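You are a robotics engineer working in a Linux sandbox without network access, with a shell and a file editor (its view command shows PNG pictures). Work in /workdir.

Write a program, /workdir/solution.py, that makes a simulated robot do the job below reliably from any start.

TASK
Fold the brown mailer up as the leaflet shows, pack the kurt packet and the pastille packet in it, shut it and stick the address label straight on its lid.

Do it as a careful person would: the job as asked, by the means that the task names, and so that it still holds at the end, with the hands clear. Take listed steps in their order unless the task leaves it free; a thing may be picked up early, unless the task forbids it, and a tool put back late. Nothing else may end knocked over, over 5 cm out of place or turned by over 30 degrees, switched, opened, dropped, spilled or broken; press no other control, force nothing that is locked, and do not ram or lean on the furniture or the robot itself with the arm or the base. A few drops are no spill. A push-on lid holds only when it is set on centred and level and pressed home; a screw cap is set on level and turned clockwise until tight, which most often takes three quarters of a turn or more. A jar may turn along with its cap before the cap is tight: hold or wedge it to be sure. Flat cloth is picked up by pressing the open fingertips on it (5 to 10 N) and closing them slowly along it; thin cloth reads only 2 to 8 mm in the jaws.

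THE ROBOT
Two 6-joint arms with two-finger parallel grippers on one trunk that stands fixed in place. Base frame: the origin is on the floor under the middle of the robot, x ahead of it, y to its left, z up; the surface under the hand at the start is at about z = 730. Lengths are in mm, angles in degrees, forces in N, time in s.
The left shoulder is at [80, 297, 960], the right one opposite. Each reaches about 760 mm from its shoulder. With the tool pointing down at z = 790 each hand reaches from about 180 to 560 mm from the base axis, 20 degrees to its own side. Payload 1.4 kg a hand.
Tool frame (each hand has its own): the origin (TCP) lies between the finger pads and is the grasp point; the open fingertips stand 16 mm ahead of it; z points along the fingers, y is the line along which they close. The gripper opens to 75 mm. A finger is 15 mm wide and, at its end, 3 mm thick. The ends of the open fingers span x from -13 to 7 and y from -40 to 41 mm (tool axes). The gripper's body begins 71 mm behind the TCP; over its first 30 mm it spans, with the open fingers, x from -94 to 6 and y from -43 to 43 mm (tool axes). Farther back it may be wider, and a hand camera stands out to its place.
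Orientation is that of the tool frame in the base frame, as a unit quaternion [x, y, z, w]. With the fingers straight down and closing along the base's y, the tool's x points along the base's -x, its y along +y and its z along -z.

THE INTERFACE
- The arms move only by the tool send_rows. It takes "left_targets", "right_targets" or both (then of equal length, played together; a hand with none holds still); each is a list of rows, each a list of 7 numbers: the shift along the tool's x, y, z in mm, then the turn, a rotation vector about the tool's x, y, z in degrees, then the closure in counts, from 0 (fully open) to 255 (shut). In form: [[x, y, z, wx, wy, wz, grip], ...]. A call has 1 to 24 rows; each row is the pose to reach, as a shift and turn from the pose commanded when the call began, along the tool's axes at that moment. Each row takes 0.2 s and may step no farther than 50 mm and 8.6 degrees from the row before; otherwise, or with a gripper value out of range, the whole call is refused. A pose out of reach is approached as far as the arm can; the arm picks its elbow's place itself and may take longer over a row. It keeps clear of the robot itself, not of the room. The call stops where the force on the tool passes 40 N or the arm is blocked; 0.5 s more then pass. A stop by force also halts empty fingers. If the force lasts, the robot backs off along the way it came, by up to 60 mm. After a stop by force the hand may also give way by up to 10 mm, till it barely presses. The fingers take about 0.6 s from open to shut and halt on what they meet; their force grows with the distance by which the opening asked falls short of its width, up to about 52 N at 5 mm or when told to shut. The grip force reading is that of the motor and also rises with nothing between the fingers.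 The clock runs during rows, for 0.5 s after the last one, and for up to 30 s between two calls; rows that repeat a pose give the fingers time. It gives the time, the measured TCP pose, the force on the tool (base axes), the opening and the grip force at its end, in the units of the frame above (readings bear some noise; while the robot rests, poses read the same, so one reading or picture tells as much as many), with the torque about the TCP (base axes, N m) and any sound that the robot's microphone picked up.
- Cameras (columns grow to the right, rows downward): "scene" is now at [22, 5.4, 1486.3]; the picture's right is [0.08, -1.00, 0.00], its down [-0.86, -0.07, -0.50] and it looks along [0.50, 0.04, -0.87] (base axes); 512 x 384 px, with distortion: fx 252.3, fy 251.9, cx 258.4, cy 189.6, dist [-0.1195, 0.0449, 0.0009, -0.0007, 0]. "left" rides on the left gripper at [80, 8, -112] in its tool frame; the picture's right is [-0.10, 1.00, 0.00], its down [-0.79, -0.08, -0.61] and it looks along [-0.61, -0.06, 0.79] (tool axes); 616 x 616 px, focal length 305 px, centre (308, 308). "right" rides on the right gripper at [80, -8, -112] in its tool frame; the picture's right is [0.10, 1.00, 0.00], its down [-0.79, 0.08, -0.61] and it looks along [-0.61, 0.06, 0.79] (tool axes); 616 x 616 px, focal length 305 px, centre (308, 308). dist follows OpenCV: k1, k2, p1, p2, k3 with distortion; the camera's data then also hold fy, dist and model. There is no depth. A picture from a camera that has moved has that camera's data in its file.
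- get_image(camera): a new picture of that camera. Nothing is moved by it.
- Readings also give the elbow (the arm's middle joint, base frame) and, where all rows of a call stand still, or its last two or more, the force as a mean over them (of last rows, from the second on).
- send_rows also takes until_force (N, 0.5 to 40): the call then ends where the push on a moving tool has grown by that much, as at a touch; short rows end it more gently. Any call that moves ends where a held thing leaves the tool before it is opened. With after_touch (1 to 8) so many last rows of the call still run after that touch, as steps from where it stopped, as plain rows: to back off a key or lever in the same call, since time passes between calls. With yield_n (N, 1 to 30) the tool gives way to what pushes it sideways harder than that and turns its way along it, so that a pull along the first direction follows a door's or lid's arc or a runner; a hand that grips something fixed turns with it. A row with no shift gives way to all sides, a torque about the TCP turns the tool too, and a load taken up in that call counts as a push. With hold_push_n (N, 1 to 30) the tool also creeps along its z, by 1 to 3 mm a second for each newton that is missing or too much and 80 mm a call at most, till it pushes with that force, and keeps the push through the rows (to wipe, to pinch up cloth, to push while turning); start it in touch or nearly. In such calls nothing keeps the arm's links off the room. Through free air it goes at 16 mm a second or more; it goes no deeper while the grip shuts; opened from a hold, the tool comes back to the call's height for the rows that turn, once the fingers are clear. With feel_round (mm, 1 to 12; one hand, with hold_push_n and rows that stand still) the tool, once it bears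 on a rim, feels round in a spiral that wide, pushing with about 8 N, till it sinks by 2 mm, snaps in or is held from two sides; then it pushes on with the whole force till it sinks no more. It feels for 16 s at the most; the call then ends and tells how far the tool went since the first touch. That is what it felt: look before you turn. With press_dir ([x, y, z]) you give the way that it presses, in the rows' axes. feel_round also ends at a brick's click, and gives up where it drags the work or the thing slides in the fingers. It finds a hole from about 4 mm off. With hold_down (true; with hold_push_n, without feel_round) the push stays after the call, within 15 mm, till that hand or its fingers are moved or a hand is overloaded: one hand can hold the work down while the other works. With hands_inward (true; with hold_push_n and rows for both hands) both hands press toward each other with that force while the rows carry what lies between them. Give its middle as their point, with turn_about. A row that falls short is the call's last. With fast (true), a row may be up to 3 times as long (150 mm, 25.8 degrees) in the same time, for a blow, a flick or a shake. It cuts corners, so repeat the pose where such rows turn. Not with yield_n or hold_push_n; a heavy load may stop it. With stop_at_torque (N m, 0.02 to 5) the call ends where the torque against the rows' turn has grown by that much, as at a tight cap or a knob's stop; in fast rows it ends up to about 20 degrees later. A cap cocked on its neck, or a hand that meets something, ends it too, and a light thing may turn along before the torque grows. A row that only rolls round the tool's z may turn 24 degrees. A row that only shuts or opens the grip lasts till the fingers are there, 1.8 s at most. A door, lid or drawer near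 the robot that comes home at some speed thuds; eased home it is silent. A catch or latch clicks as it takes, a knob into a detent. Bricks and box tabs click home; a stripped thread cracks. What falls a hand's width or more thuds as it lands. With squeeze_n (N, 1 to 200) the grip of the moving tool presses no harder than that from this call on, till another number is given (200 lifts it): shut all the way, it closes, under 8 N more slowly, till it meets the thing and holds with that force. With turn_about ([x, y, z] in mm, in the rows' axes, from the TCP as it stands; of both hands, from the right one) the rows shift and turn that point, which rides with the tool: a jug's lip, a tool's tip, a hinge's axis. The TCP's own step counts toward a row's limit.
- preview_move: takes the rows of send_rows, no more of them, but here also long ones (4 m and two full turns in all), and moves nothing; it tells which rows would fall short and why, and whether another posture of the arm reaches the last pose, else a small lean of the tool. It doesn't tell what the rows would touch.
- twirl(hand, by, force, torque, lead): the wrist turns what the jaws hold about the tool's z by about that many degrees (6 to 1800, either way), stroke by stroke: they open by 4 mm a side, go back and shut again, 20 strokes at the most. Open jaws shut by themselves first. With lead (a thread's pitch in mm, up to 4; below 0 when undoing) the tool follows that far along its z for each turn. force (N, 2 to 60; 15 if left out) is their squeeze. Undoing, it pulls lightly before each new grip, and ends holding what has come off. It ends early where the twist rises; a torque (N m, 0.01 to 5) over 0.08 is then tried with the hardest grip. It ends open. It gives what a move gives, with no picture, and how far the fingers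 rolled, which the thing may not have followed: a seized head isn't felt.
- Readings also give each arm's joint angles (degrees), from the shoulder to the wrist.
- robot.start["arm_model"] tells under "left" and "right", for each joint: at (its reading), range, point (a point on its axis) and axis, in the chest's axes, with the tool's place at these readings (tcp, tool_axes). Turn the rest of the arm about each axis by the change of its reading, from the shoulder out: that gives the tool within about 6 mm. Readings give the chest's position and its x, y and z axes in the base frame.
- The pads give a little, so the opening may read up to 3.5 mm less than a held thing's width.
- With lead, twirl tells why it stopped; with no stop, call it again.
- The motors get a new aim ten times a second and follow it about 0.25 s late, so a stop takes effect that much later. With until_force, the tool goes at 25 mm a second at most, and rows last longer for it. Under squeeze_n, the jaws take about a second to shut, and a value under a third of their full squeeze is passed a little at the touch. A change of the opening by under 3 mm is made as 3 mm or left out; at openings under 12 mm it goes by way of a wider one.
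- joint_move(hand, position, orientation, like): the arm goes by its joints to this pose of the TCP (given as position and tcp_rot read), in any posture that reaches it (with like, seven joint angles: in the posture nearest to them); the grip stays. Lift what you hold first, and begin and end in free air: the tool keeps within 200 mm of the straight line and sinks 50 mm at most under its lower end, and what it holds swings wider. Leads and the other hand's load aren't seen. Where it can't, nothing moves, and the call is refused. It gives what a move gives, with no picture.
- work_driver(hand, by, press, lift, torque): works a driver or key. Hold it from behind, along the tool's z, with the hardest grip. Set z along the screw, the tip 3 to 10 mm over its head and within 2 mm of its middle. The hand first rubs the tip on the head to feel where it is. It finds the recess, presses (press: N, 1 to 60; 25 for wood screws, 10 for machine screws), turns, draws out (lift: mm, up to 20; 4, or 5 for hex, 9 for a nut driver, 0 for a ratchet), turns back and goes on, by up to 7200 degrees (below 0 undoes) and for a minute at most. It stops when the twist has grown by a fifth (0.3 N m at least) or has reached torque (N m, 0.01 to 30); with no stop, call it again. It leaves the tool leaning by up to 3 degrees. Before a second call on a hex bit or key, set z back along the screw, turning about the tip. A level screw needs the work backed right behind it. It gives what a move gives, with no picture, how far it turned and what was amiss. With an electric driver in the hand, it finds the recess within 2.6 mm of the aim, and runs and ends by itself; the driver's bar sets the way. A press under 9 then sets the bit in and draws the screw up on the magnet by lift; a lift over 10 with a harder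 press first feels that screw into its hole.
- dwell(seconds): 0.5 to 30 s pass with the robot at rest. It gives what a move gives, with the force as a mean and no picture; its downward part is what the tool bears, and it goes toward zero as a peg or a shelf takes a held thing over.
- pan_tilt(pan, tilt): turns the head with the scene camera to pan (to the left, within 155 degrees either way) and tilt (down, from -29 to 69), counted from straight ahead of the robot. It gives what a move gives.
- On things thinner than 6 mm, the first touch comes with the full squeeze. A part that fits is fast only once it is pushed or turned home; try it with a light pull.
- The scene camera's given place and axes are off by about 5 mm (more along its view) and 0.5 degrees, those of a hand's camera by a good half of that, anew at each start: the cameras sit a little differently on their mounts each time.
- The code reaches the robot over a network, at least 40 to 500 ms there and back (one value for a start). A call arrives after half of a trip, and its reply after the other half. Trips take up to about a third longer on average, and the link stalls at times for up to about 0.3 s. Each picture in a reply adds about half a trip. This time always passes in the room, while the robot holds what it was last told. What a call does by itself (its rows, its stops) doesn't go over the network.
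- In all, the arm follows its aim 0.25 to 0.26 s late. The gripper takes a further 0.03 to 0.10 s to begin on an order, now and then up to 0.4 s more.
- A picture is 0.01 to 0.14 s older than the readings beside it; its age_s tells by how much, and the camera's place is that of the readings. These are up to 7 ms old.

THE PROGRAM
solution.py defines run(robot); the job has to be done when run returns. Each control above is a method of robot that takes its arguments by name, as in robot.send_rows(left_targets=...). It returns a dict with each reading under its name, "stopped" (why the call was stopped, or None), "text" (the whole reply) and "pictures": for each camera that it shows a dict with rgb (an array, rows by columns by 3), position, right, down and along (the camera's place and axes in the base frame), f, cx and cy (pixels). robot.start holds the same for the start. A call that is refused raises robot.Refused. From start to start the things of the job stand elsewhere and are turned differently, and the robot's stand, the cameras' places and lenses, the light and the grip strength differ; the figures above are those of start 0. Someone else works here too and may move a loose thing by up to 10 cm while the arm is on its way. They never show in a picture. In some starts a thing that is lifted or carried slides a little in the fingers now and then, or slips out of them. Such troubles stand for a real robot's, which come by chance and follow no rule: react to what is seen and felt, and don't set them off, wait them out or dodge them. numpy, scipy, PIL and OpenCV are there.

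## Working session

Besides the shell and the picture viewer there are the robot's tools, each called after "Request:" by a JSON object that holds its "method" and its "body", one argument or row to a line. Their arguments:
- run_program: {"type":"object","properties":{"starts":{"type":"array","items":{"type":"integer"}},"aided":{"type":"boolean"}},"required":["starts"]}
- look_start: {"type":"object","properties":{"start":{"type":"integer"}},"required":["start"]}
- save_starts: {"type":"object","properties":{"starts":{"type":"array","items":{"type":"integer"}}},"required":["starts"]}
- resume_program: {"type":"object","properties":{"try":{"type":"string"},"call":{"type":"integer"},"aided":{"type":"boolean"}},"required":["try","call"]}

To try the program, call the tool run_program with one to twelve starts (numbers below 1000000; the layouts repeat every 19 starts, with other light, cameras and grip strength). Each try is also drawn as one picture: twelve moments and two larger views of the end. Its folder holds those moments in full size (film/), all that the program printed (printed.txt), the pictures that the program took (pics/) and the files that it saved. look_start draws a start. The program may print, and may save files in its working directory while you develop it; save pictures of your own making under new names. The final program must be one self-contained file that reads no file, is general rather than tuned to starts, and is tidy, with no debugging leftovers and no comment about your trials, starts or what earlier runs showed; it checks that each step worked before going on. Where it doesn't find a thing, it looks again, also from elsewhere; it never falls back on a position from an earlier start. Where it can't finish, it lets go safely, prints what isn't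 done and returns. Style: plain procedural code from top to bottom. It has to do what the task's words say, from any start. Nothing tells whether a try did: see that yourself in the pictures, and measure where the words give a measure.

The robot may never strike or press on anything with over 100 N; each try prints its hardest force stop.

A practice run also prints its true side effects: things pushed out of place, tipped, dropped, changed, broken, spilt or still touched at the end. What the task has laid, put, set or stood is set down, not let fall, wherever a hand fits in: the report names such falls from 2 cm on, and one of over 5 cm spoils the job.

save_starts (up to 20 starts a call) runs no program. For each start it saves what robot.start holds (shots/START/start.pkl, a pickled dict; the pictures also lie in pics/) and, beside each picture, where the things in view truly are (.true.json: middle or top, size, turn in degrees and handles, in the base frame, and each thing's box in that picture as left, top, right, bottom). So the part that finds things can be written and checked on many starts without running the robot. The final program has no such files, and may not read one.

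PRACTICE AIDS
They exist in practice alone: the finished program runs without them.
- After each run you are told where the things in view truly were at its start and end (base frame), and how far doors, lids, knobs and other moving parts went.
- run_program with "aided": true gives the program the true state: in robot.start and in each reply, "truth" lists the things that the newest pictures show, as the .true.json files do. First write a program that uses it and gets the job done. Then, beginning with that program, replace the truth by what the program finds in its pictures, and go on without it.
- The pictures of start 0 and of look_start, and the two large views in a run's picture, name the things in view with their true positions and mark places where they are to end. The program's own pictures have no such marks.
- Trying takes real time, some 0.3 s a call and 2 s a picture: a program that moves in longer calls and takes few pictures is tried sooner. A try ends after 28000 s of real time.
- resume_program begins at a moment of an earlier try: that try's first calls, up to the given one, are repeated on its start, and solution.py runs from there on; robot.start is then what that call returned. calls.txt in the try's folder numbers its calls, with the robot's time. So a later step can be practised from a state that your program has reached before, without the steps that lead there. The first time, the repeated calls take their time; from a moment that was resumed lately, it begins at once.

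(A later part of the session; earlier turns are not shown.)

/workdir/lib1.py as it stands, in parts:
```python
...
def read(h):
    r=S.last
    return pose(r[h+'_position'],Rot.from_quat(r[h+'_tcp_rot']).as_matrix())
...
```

View /workdir/runs/078_start402/film.png

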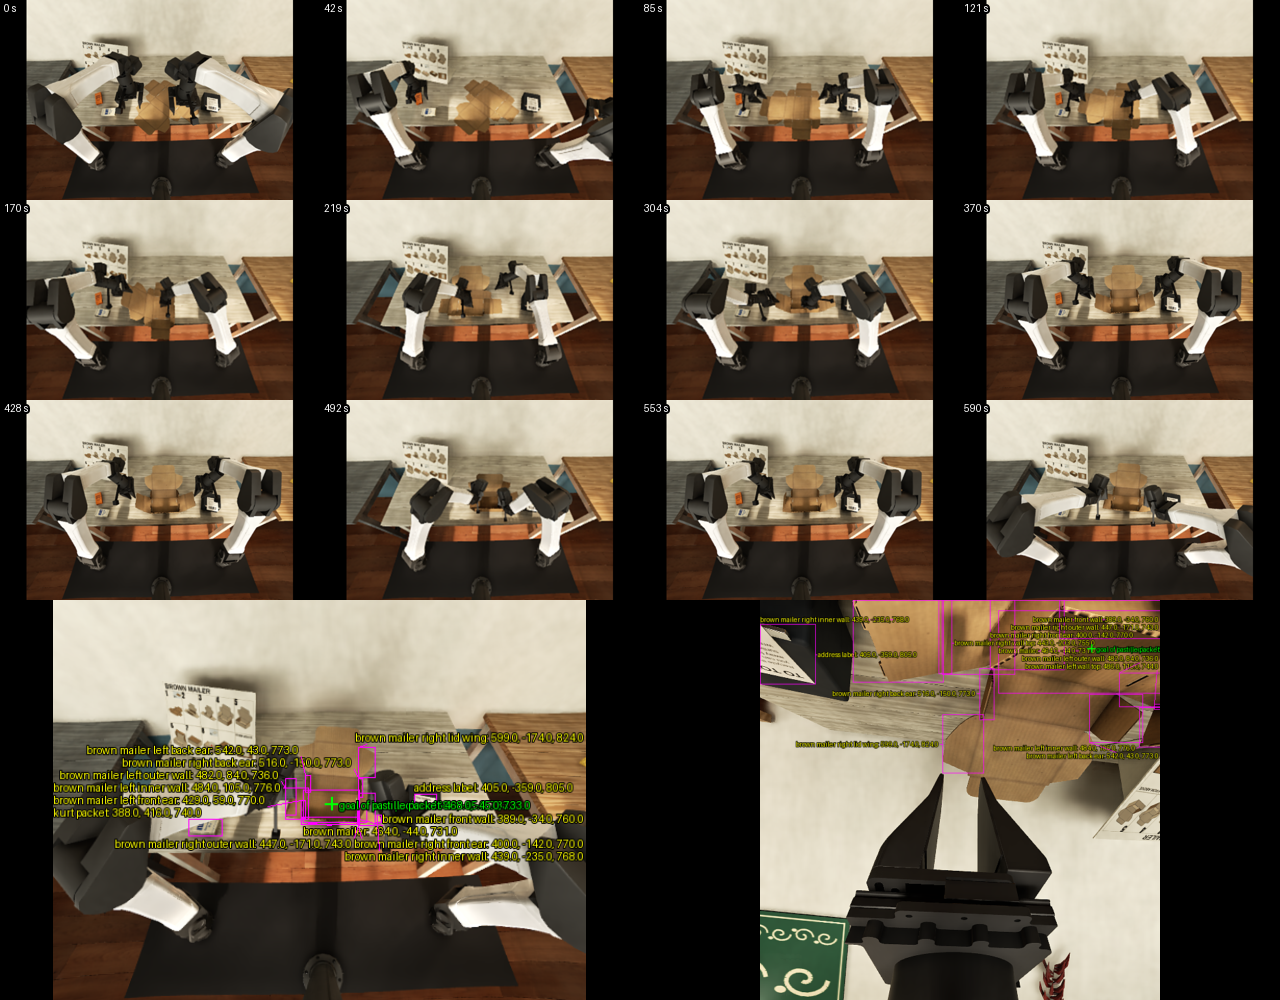

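```bash
cd /workdir; cat > /tmp/lk.py <<'E'
import sys,re,glob,os,cv2,numpy as np
from PIL import Image
rows=[]
for d in sys.argv[1:]:
    d='runs/'+d;P=open(d+'/printed.txt').read();t0=float(re.search(r'(\d+) s, done: folding the left ears',P)[1]);m=re.search(r'(\d+) s, done: locking the left',P);t1=float(m[1]) if m else 1e9
    C=[l.split() for l in open(d+'/calls.txt')];C=[(int(c[0]),float(c[1]),c[3]) for c in C if t0-3<float(c[1])<t1+1]
    print(d,' '.join('%s%.1f'%({'send_rows':'','get_image':'P','joint_move':'J','pan_tilt':'T'}[k],t-tp) for (n,t,k),(_,tp,_) in zip(C[1:],C) if k!='get_image' or t-tp>0 and _!='get_image')[:420])
    L=sorted(glob.glob(d+'/pics/*_left.png'));pics=sorted(glob.glob(d+'/pics/*.png'));g=[c for c in [l.split() for l in open(d+'/calls.txt')] if c[3]=='get_image']
    pics=[p for p in pics if not os.path.basename(p).startswith('000')]
    assert len(pics)==len(g),(len(pics),len(g))
    ims=[]
    for p,c in zip(pics,g):
        if t0-3<float(c[1])<t1+1 and p.endswith('left.png'):
            im=np.array(Image.open(p).convert('RGB'))[::-1,::-1][150:616,75:541].copy();im=cv2.resize(im,(300,300),interpolation=cv2.INTER_AREA);cv2.putText(im,d[-3:]+' '+c[1],(4,16),0,.55,(255,255,0),2);ims.append(im)
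    rows.append(np.hstack((ims+[0*ims[0]]*5)[:5]))
Image.fromarray(np.vstack(rows)).save('/tmp/lk.png')
E
python3 /tmp/lk.py 078_start402 078_start404 078_start405 078_start408 078_start410 078_start400
```

```text
runs/078_start402 1.2 P0.1 3.7 2.7 4.6 4.3 1.0 2.2 3.2 5.5 2.6 2.6 2.8 1.0 P0.1 4.4 2.7 P0.1 5.6 2.2 2.7 2.0 2.6 1.0 P0.1 3.5 2.2 4.6 3.0 1.0 2.2 3.3 5.5 2.6 2.6 2.5 1.0 P0.1 4.4 2.7 P0.1 5.9 2.2 2.8 2.0 2.7 1.0 P0.1 3.4 2.2 4.7 4.2 1.0 2.2 3.2 5.5 2.6 2.6 2.8 1.0 P0.1 4.4 2.2 4.6 4.4 1.0 2.5 3.2 5.6 1.4 2.6 2.4 1.0 P0.1 4.5 2.4 4.8 4.2 1.0 2.2 3.2 3.4 4.0 2.7 2.9 J0.8 J0.8 1.0 P0.1 4.5 2.2 1.8 2.0 2.7 1.0 P0.1 3.5 2.2 4.8 3.0 1.0 2.3
runs/078_start404 1.2 P0.2 3.9 2.3 4.8 4.4 1.1 2.4 3.4 5.6 2.5 2.8 3.0 1.1 P0.3 4.3 2.8 P0.2 5.3 2.3 2.0 2.2 2.8 1.1 P0.3 3.7 2.4 5.0 3.2 1.1 2.4 3.4 5.9 2.5 1.2 2.4 1.5 2.2 1.8 2.0 2.4 1.1 P0.3 4.5 2.9 2.2 2.6 1.1 P0.3
runs/078_start405 1.2 P0.4 4.0 2.4 5.0 4.4 1.3 2.4 3.5 6.2 2.5 3.0 2.8 J1.1 J1.1 1.2 P0.3 4.2 2.9 P0.3 5.9 2.4 2.2 2.3 2.8 1.2 P0.3 3.7 2.5 4.9 4.6 1.2 2.5 3.5 5.7 2.8 2.9 2.6 1.2 P0.3 5.0 2.4 4.8 4.5 1.2 2.4 3.5 6.1 2.1 2.8 3.1 1.2 P0.3 4.8 2.5 1.8 2.3 2.8 1.2 P0.3 4.0 2.5 5.0 3.2 1.2 2.5 3.4 6.2 1.8 1.3 2.5 1.7 2.2 1.8 2.0 2.5 1.2 P0.3 4.6 3.0 2.3 2.7 1.2 P0.3
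runs/078_start408 2.2 0.9 P0.1 3.7 2.2 5.1 4.1 1.0 2.1 3.2 5.4 2.4 2.6 2.7 1.0 P0.1 3.9 2.6 P0.1 5.2 2.2 2.4 2.0 2.7 1.0 P0.1 3.4 2.1 4.8 4.4 0.9 2.2 3.2 5.4 2.4 2.5 2.4 0.9 P0.1 4.0 2.5 P0.1 5.3 2.1 2.4 2.0 2.6 0.9 P0.1 3.5 2.1 4.8 4.2 0.9 2.2 3.2 5.4 2.9 0.9 2.2 1.4 1.9 1.8 1.7 2.0 1.0 P0.1 4.2 2.7 2.0 2.4 1.0
runs/078_start410 1.0 3.6 2.2 4.6 4.2 0.9 2.2 3.2 5.4 2.6 2.6 2.9 1.0 3.9 2.7 5.3 2.2 1.6 1.9 2.6 1.0 P0.1 3.5 2.2 4.7 3.5 1.0 2.2 3.2 5.6 2.6 2.6 2.4 1.0 4.3 2.2 4.8 4.2 1.0 2.1 3.2 5.6 1.8 2.8 3.0 1.0 4.3 2.2 1.8 2.0 2.6 1.0 P0.1 3.4 2.2 4.7 3.0 1.0 2.2 3.2 5.9 1.8 2.6 2.4 0.9 P0.1 4.8 2.1 4.8 4.2 1.0 2.2 3.2 5.9 1.8 2.6 2.8 1.0 4.4 2.2 1.6 2.0 2.6 1.0 3.4 2.2 4.7 3.0 1.0 2.2 3.2 5.4 1.0 2.5 2.4 1.0 P0.1 4.1
runs/078_start400 1.0 3.6 2.1 4.8 4.3 1.0 2.1 3.2 5.4 2.4 1.4 2.2 1.4 1.9 1.8 1.8 2.2 0.9 P0.1 4.2 2.8 2.0 2.3 1.0
```

View /tmp/lk.png

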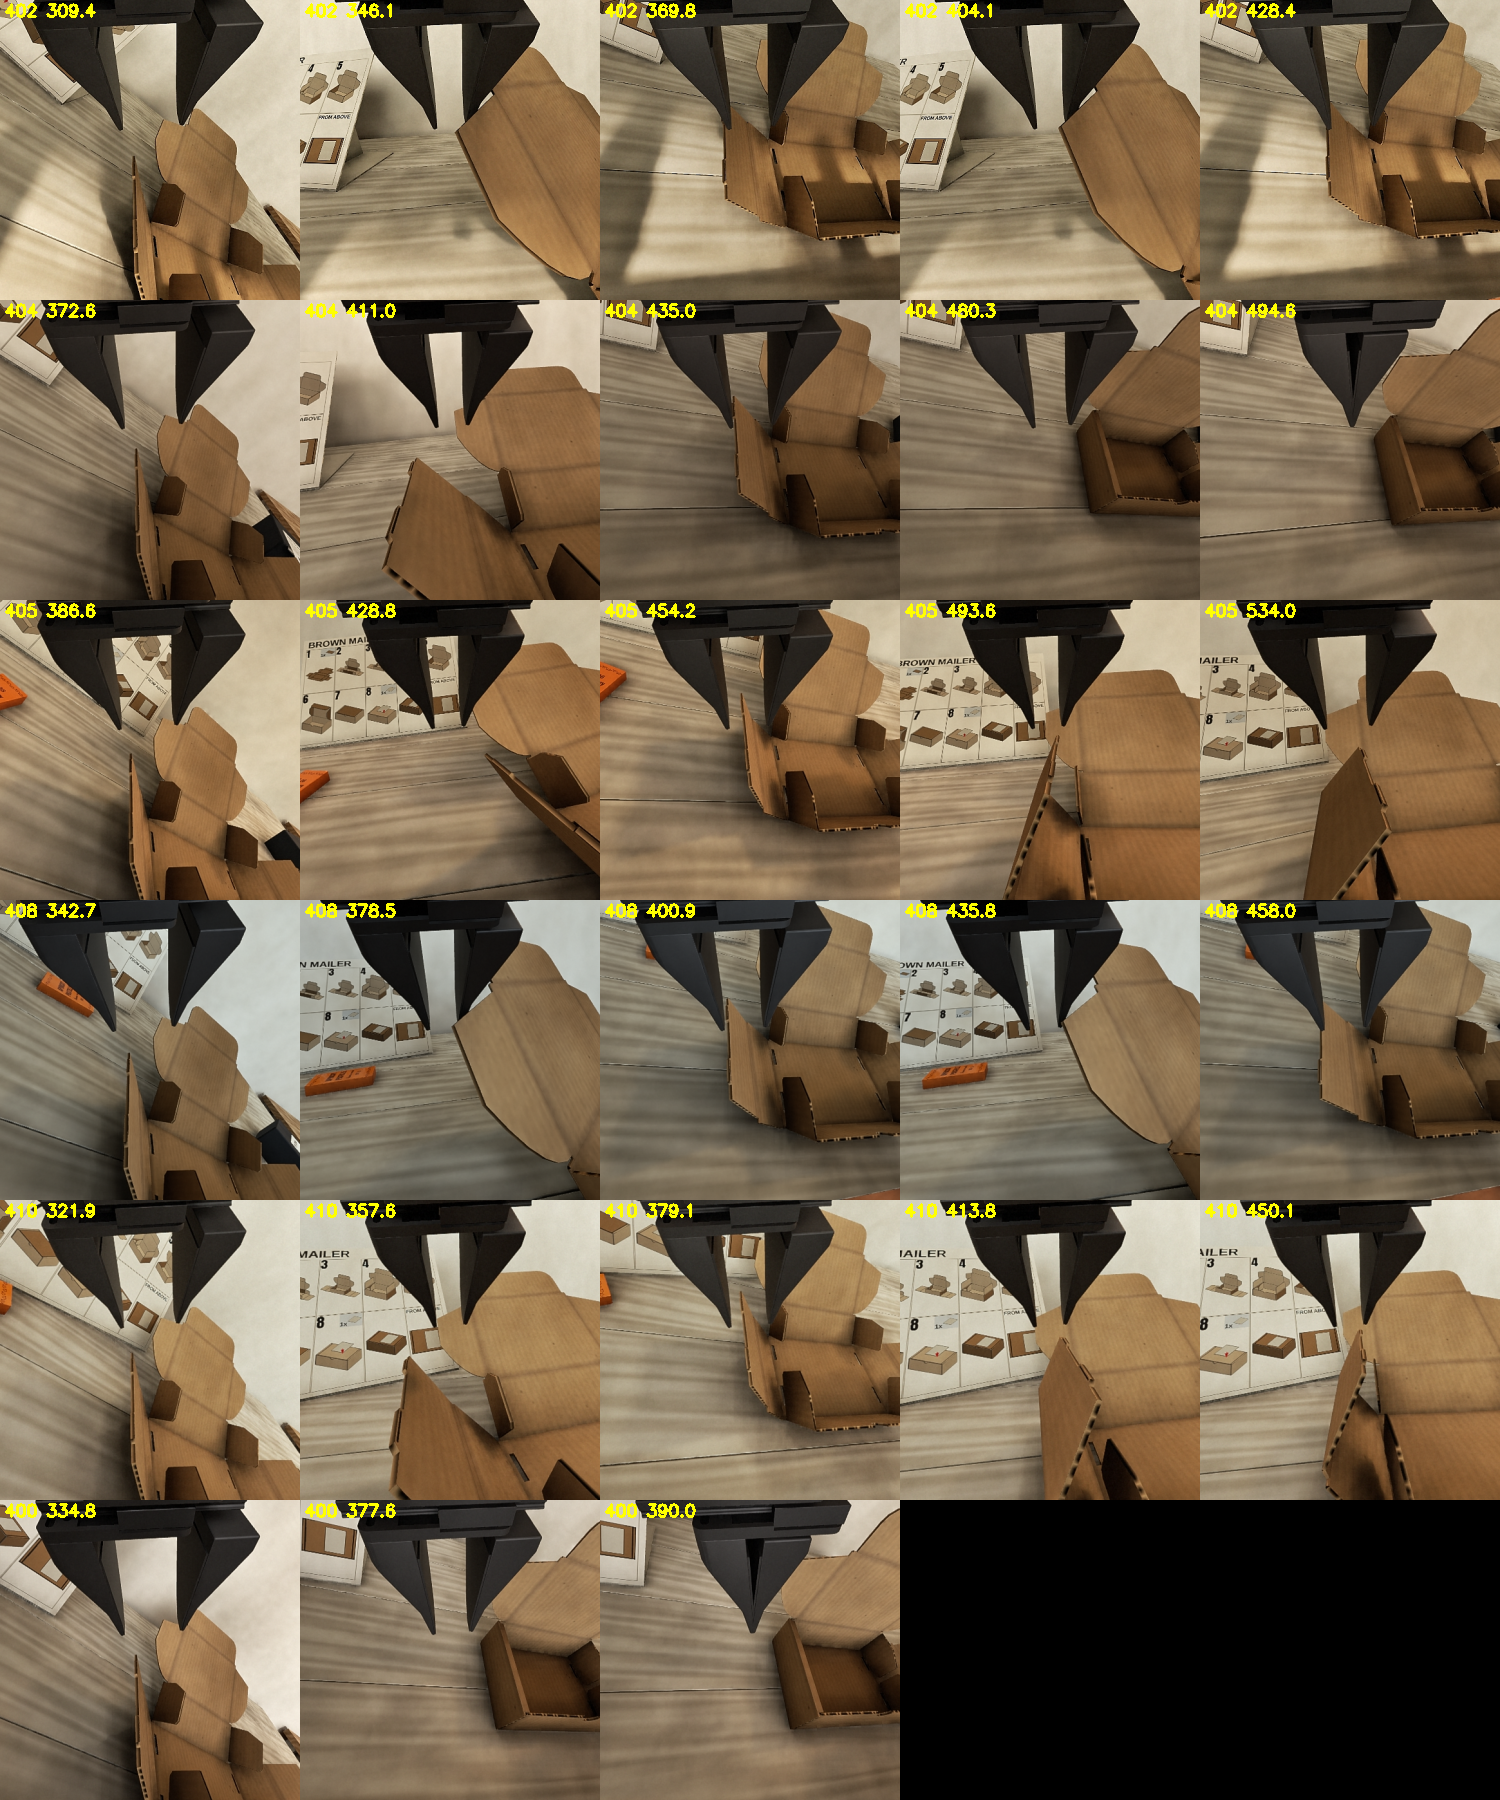

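```bash
cd /workdir; for s in 315 308; do echo == $s; grep -n "" runs/076_start$s/trace.txt | sed -n '/hold_ends/,$p' | head -12 | cut -d: -f2- | cut -c1-190; done; echo; for r in 074 075 076 077; do for d in runs/${r}_start*; do L=$d/log.txt; echo "${d#runs/} $(grep -A1 'CHECKPOINT sideL' $L | tail -1 | grep -oE '(lid|B|F|beL|feL|oL)-?[0-9]+' | tr '\n' ' ') | $(grep -E '^  ends' $L | head -1 | awk '{printf "%s %.1f",$2,$3}') $(grep -E ' ends l' $L | head -1| grep -oE 'F[0-9.]+ B[0-9.]+') | $(grep -E ' roll l' $L | sed -E 's/ tab x.*//; s/ +roll l t[0-9.]+//' | head -1)"; done; done | cut -c1-140
```

```text
== 315
377.4 hold_ends R 96,61,63 o3,1,-1 f0,-1,4 w2 L -67,-61,42 o1,4,0 f-3,-6,2 w3 box 435,-39,732,-89,0 B39 F92 beR92 feL88 feR88
381.8 hold_ends R 90,13,38 o3,0,2 f2,-2,18 w2 box 435,-39,731,-90,0 beL88
382.9 hold_ends R 90,12,38 o2,0,1 f3,-2,17 w2 L -67,-62,41 o1,4,0 f0,-4,3 w2 box 435,-39,731,-90,0 
385.3 hold_ends L -100,-58,97 o2,3,0 f1,-1,-4 w29 box 435,-38,731,-90,0 B91
388.7 roll_over L -248,7,53 o1,-9,-5 f1,1,2 w29 box 435,-38,731,-90,0 
397.0 roll_over L -133,21,1 o-9,-40,-22 f-1,-10,14 w0 R 79,14,38 o21,0,0 f4,-1,9 w2 box 428,-70,731,-85,0 beL92 beR103 feL92 feR86 iL7 oL90 tL10
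400.0 recover L -236,34,137 o6,3,7 f0,-3,-3 w20 R -17,-27,138 o-2,6,8 f0,-2,-4 w20 box 440,-160,731,-83,0 B44 F66 beL86 beR86 feL86 feR82 iL1 oL46 oR36 tL1 wL-1
401.2 look L -238,31,134 o3,0,4 f1,-1,-4 w20 R -16,-30,135 o-1,3,5 f-1,-2,-5 w20 box 440,-160,731,-83,0 
406.6 recover L -270,-3,165 o1,0,1 f6,3,0 w27 R 1,-75,162 o-2,4,5 f-5,3,0 w28 box 440,-160,731,-83,0 
409.4 overview L -698,-189,252 o-2,0,-3 f6,-4,-4 w27 R 315,-317,253 o0,-1,-2 f-5,-3,-4 w28 box 440,-160,731,-83,0 
415.5 take_front L -66,-79,86 o-3,-4,0 f0,-1,3 w69 R 94,52,109 o-3,-2,-5 f0,-6,1 w35 box 440,-160,731,-83,0 
417.9 take_front L -66,-59,49 o5,6,8 f-5,-5,1 w2 box 441,-169,736,-84,2 F92 beR85 feL88 feR88 oL45 oR39 tR1
== 308
365.0 hold_ends R 96,59,67 o2,2,2 f0,1,3 w2 L -66,-64,42 o2,6,1 f-2,-5,4 w3 box 434,-29,731,-89,0 B42 F92 beR91 feL88 feR88
369.4 hold_ends R 94,12,40 o5,2,4 f1,-2,17 w2 box 433,-29,731,-89,0 beL88 beR90
370.5 hold_ends R 94,11,40 o5,2,4 f2,-2,16 w2 L -67,-63,42 o1,6,1 f-1,-4,3 w2 box 434,-29,731,-89,0 
372.9 hold_ends L -103,-61,98 o1,3,2 f0,-2,-4 w29 box 434,-29,731,-89,0 beR91 feR89
376.3 roll_over L -250,9,53 o-1,-9,-5 f1,1,2 w29 box 434,-29,731,-89,0 B91
384.7 roll_over L -96,12,9 o1,-24,-14 f4,-1,14 w8 R 93,13,41 o4,1,3 f1,-2,13 w2 box 436,-28,732,-92,0 beL90 feL90 feR86 iL104 oL90 tL77
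385.9 drop_tabs L -96,12,10 o1,-23,-13 f2,-3,12 w9 box 436,-28,731,-92,0 iL100 tL80
388.2 drop_tabs L -94,-49,69 o2,-9,2 f-1,-7,33 w10 box 437,-28,731,-92,0 iL88 tL92
389.8 drop_tabs L -87,-49,71 o7,-7,4 f1,-9,27 w24 box 438,-27,731,-93,0 beR90 feR85 iL86 tL94
392.0 drop_tabs L -92,-37,144 o3,5,2 f0,-2,-4 w24 box 438,-27,731,-93,0 wL-1
394.0 free_ends R 89,9,35 o6,-2,-3 f0,0,1 w29 box 437,-34,731,-93,0 beR86 feR84 oR35
395.9 lock_left_side R 79,-25,165 o-4,5,10 f1,0,-4 w29 box 437,-34,731,-93,0 B90

074_start251 F68 feL86 oL39 B37  | 5 4.7 F92.1 B37.5 |  o90.0 t70.5 i109.6 F88.0 B88.0
074_start253 F68 feL86 oL39 B37  | 5 4.5 F92.1 B38.1 |  o90.3 t69.9 i110.1 F88.0 B88.0
074_start254 F68 feL86 oL38 B37  | 5 3.3 F92.1 B37.2 |  o90.3 t68.8 i111.2 F88.0 B88.0
074_start255 F68 feL86 oL39 B41 beL86  | 5 4.8 F92.1 B81.6 |  o90.0 t65.0 i114.8 F91.2 B88.0
074_start256 F69 feL86 oL39 B38  | 5 6.9 F92.1 B38.0 |  o90.3 t80.8 i99.6 F88.0 B88.0
074_start258 F68 feL86 oL39 B37  | 5 4.1 F92.1 B39.1 |  o90.3 t69.9 i110.2 F88.0 B88.0
074_start259 F68 feL86 oL40 B39  | 5 5.8 F92.1 B39.0 |  o90.0 t75.1 i105.2 F88.0 B88.0
074_start262  |   | 
074_start264  |   | 
074_start267 F68 feL86 oL38 B37  | 5 7.0 F92.1 B37.6 |  o90.5 t56.3 i123.0 F89.5 B88.0
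074_start271 F67 feL86 oL38 B37  | 5 6.8 F92.1 B38.1 |  o90.3 t71.5 i108.7 F85.7 B88.0
074_start276 F68 feL86 oL40 B38  | 5 2.8 F92.1 B38.7 |  o90.2 t68.5 i111.6 F90.6 B88.0
075_start279 F68 feL86 oL38 B38 beL86  | 5 3.4 F92.1 B88.8 |  o90.2 t80.1 i100.3 F88.0 B86.4
075_start280 F68 feL86 oL38 B38  | 5 2.6 F92.1 B38.2 |  o90.1 t71.0 i109.1 F88.0 B88.0
075_start281 F68 feL86 oL38 B39  | 5 2.8 F92.1 B40.5 |  o90.0 t75.3 i105.0 F88.0 B88.0
075_start282 F67 feL86 oL38 B38  | 5 5.0 F92.1 B40.5 |  o90.0 t78.9 i101.5 F88.0 B88.0
075_start283 F68 feL86 oL38 B43  | 5 4.4 F92.1 B45.3 |  o90.1 t62.1 i117.5 F88.0 B88.0
075_start284 F67 feL86 oL38 B38  | 5 -1.8 F92.1 B38.3 |  o90.0 t70.9 i109.2 F88.0 B88.0
075_start285 F68 feL86 oL38 B38  | 5 2.6 F92.1 B38.9 |  o90.1 t70.3 i109.8 F88.0 B88.0
075_start286 F68 feL86 oL38 B38  | 5 3.0 F92.1 B40.0 |  o90.1 t71.5 i108.7 F88.0 B88.0
075_start287 F68 feL86 oL39 B40  | 5 2.2 F92.1 B40.0 |  o90.1 t74.3 i106.0 F88.0 B88.0
075_start288 F68 feL86 oL39 B38  | 5 2.8 F92.1 B38.3 |  o90.3 t76.3 i104.0 F88.0 B88.0
075_start290 F68 feL86 oL38 B37  | 5 2.3 F92.1 B38.2 |  o90.2 t69.7 i110.4 F91.2 B88.0
075_start295 F68 feL86 oL40 B38  | 5 5.0 F91.6 B38.5 |  o90.0 t70.8 i109.4 F87.6 B88.0
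076_start279 F67 feL86 oL39 B37 beL86  | 6.0 3.7 F92.1 B91.6 |  o90.1 t74.6 i105.7 F88.1 B88.0
076_start283 F68 feL86 oL38 B44  | 9.0 5.0 F92.1 B46.8 |  o90.1 t72.5 i107.7 F88.0 B88.0
076_start284 F67 feL86 oL39 B38  | 6.0 -0.7 F92.1 B38.5 |  o90.0 t75.3 i105.0 F88.0 B88.0
076_start285 F67 feL86 oL38 B38  | 7.0 1.4 F92.1 B38.6 |  o90.2 t70.9 i109.2 F88.0 B88.0
076_start295 F68 feL86 oL41 B39  | 8.0 2.7 F92.1 B38.6 |  o90.2 t70.7 i109.4 F88.0 B88.0
076_start308 F68 feL86 oL40 B39  | 9.0 3.7 F92.1 B39.3 |  o90.3 t76.6 i103.7 F88.0 B88.0
076_start310 F67 feL86 oL39 B37  | 7.0 4.4 F92.0 B37.4 |  o90.1 t63.3 i116.4 F88.0 B88.0
076_start311 F68 feL86 oL38 B39  | 8.0 -1.5 F92.1 B38.7 |  o90.1 t76.1 i104.3 F88.0 B88.0
076_start312 F68 feL86 oL39 B42 beL85  | 8.0 0.9 F92.1 B88.1 |  o89.9 t71.8 i108.4 F88.0 B87.1
076_start313 F68 feL86 oL39 B37  | 8.0 1.7 F92.1 B37.3 |  o90.2 t69.7 i110.4 F88.0 B88.0
076_start315 F68 feL86 oL39 B37  | 6.0 2.1 F92.1 B37.9 |  o90.4 t10.3 i7.0 F88.0 B91.3
076_start316  |   | 
077_start284 F67 feL86 oL38 B39  | 9.0 -0.2 F92.1 B38.6 |  o90.6 t26.7 i48.2 F88.0 B88.0
077_start308 F68 feL86 oL40 B40  | 6.0 3.2 F92.1 B40.1 |  o89.9 t52.6 i118.6 F88.0 B88.0
077_start310 F68 feL86 oL39 B39  | 10.0 2.6 F92.1 B39.0 |  o90.3 t70.0 i110.1 F88.0 B88.0
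077_start315 F68 feL86 oL39 B38  | 6.0 1.6 F92.1 B38.1 |  o90.3 t70.4 i109.7 F88.0 B88.0
077_start316 F68 feL86 oL39 B38  | 11.0 2.4 F92.1 B39.4 |  o90.9 t9.4 i103.6 F88.0 B88.0
077_start323 F68 feL86 oL38 B38  | 6.0 -1.3 F92.1 B38.1 |  o90.0 t67.9 i112.0 F88.0 B88.0
077_start324 F68 feL86 oL38 B37  | 9.0 3.4 F92.1 B38.1 |  o90.3 t69.8 i110.3 F88.0 B88.0
077_start325 F68 feL86 oL38 B39  | 7.0 0.8 F92.1 B39.9 |  o12.0 t13.8 i0.4 F88.0 B88.0
077_start326 F68 feL86 oL39 B37  | 8.0 3.3 F92.1 B37.8 |  o90.4 t55.5 i122.2 F88.0 B88.0
077_start330 F67 feL86 oL38 B38  | 9.0 -0.3 F92.1 B37.5 |  o90.2 t69.8 i110.3 F88.0 B88.0
077_start333 F68 feL86 oL40 B38  | 14.0 2.6 F92.1 B38.9 |  o89.6 t19.3 i110.0 F88.0 B88.0
077_start338 F68 feL86 oL38 B40  | 7.0 2.6 F92.1 B42.8 |  o90.2 t74.2 i106.1 F88.0 B88.0
```

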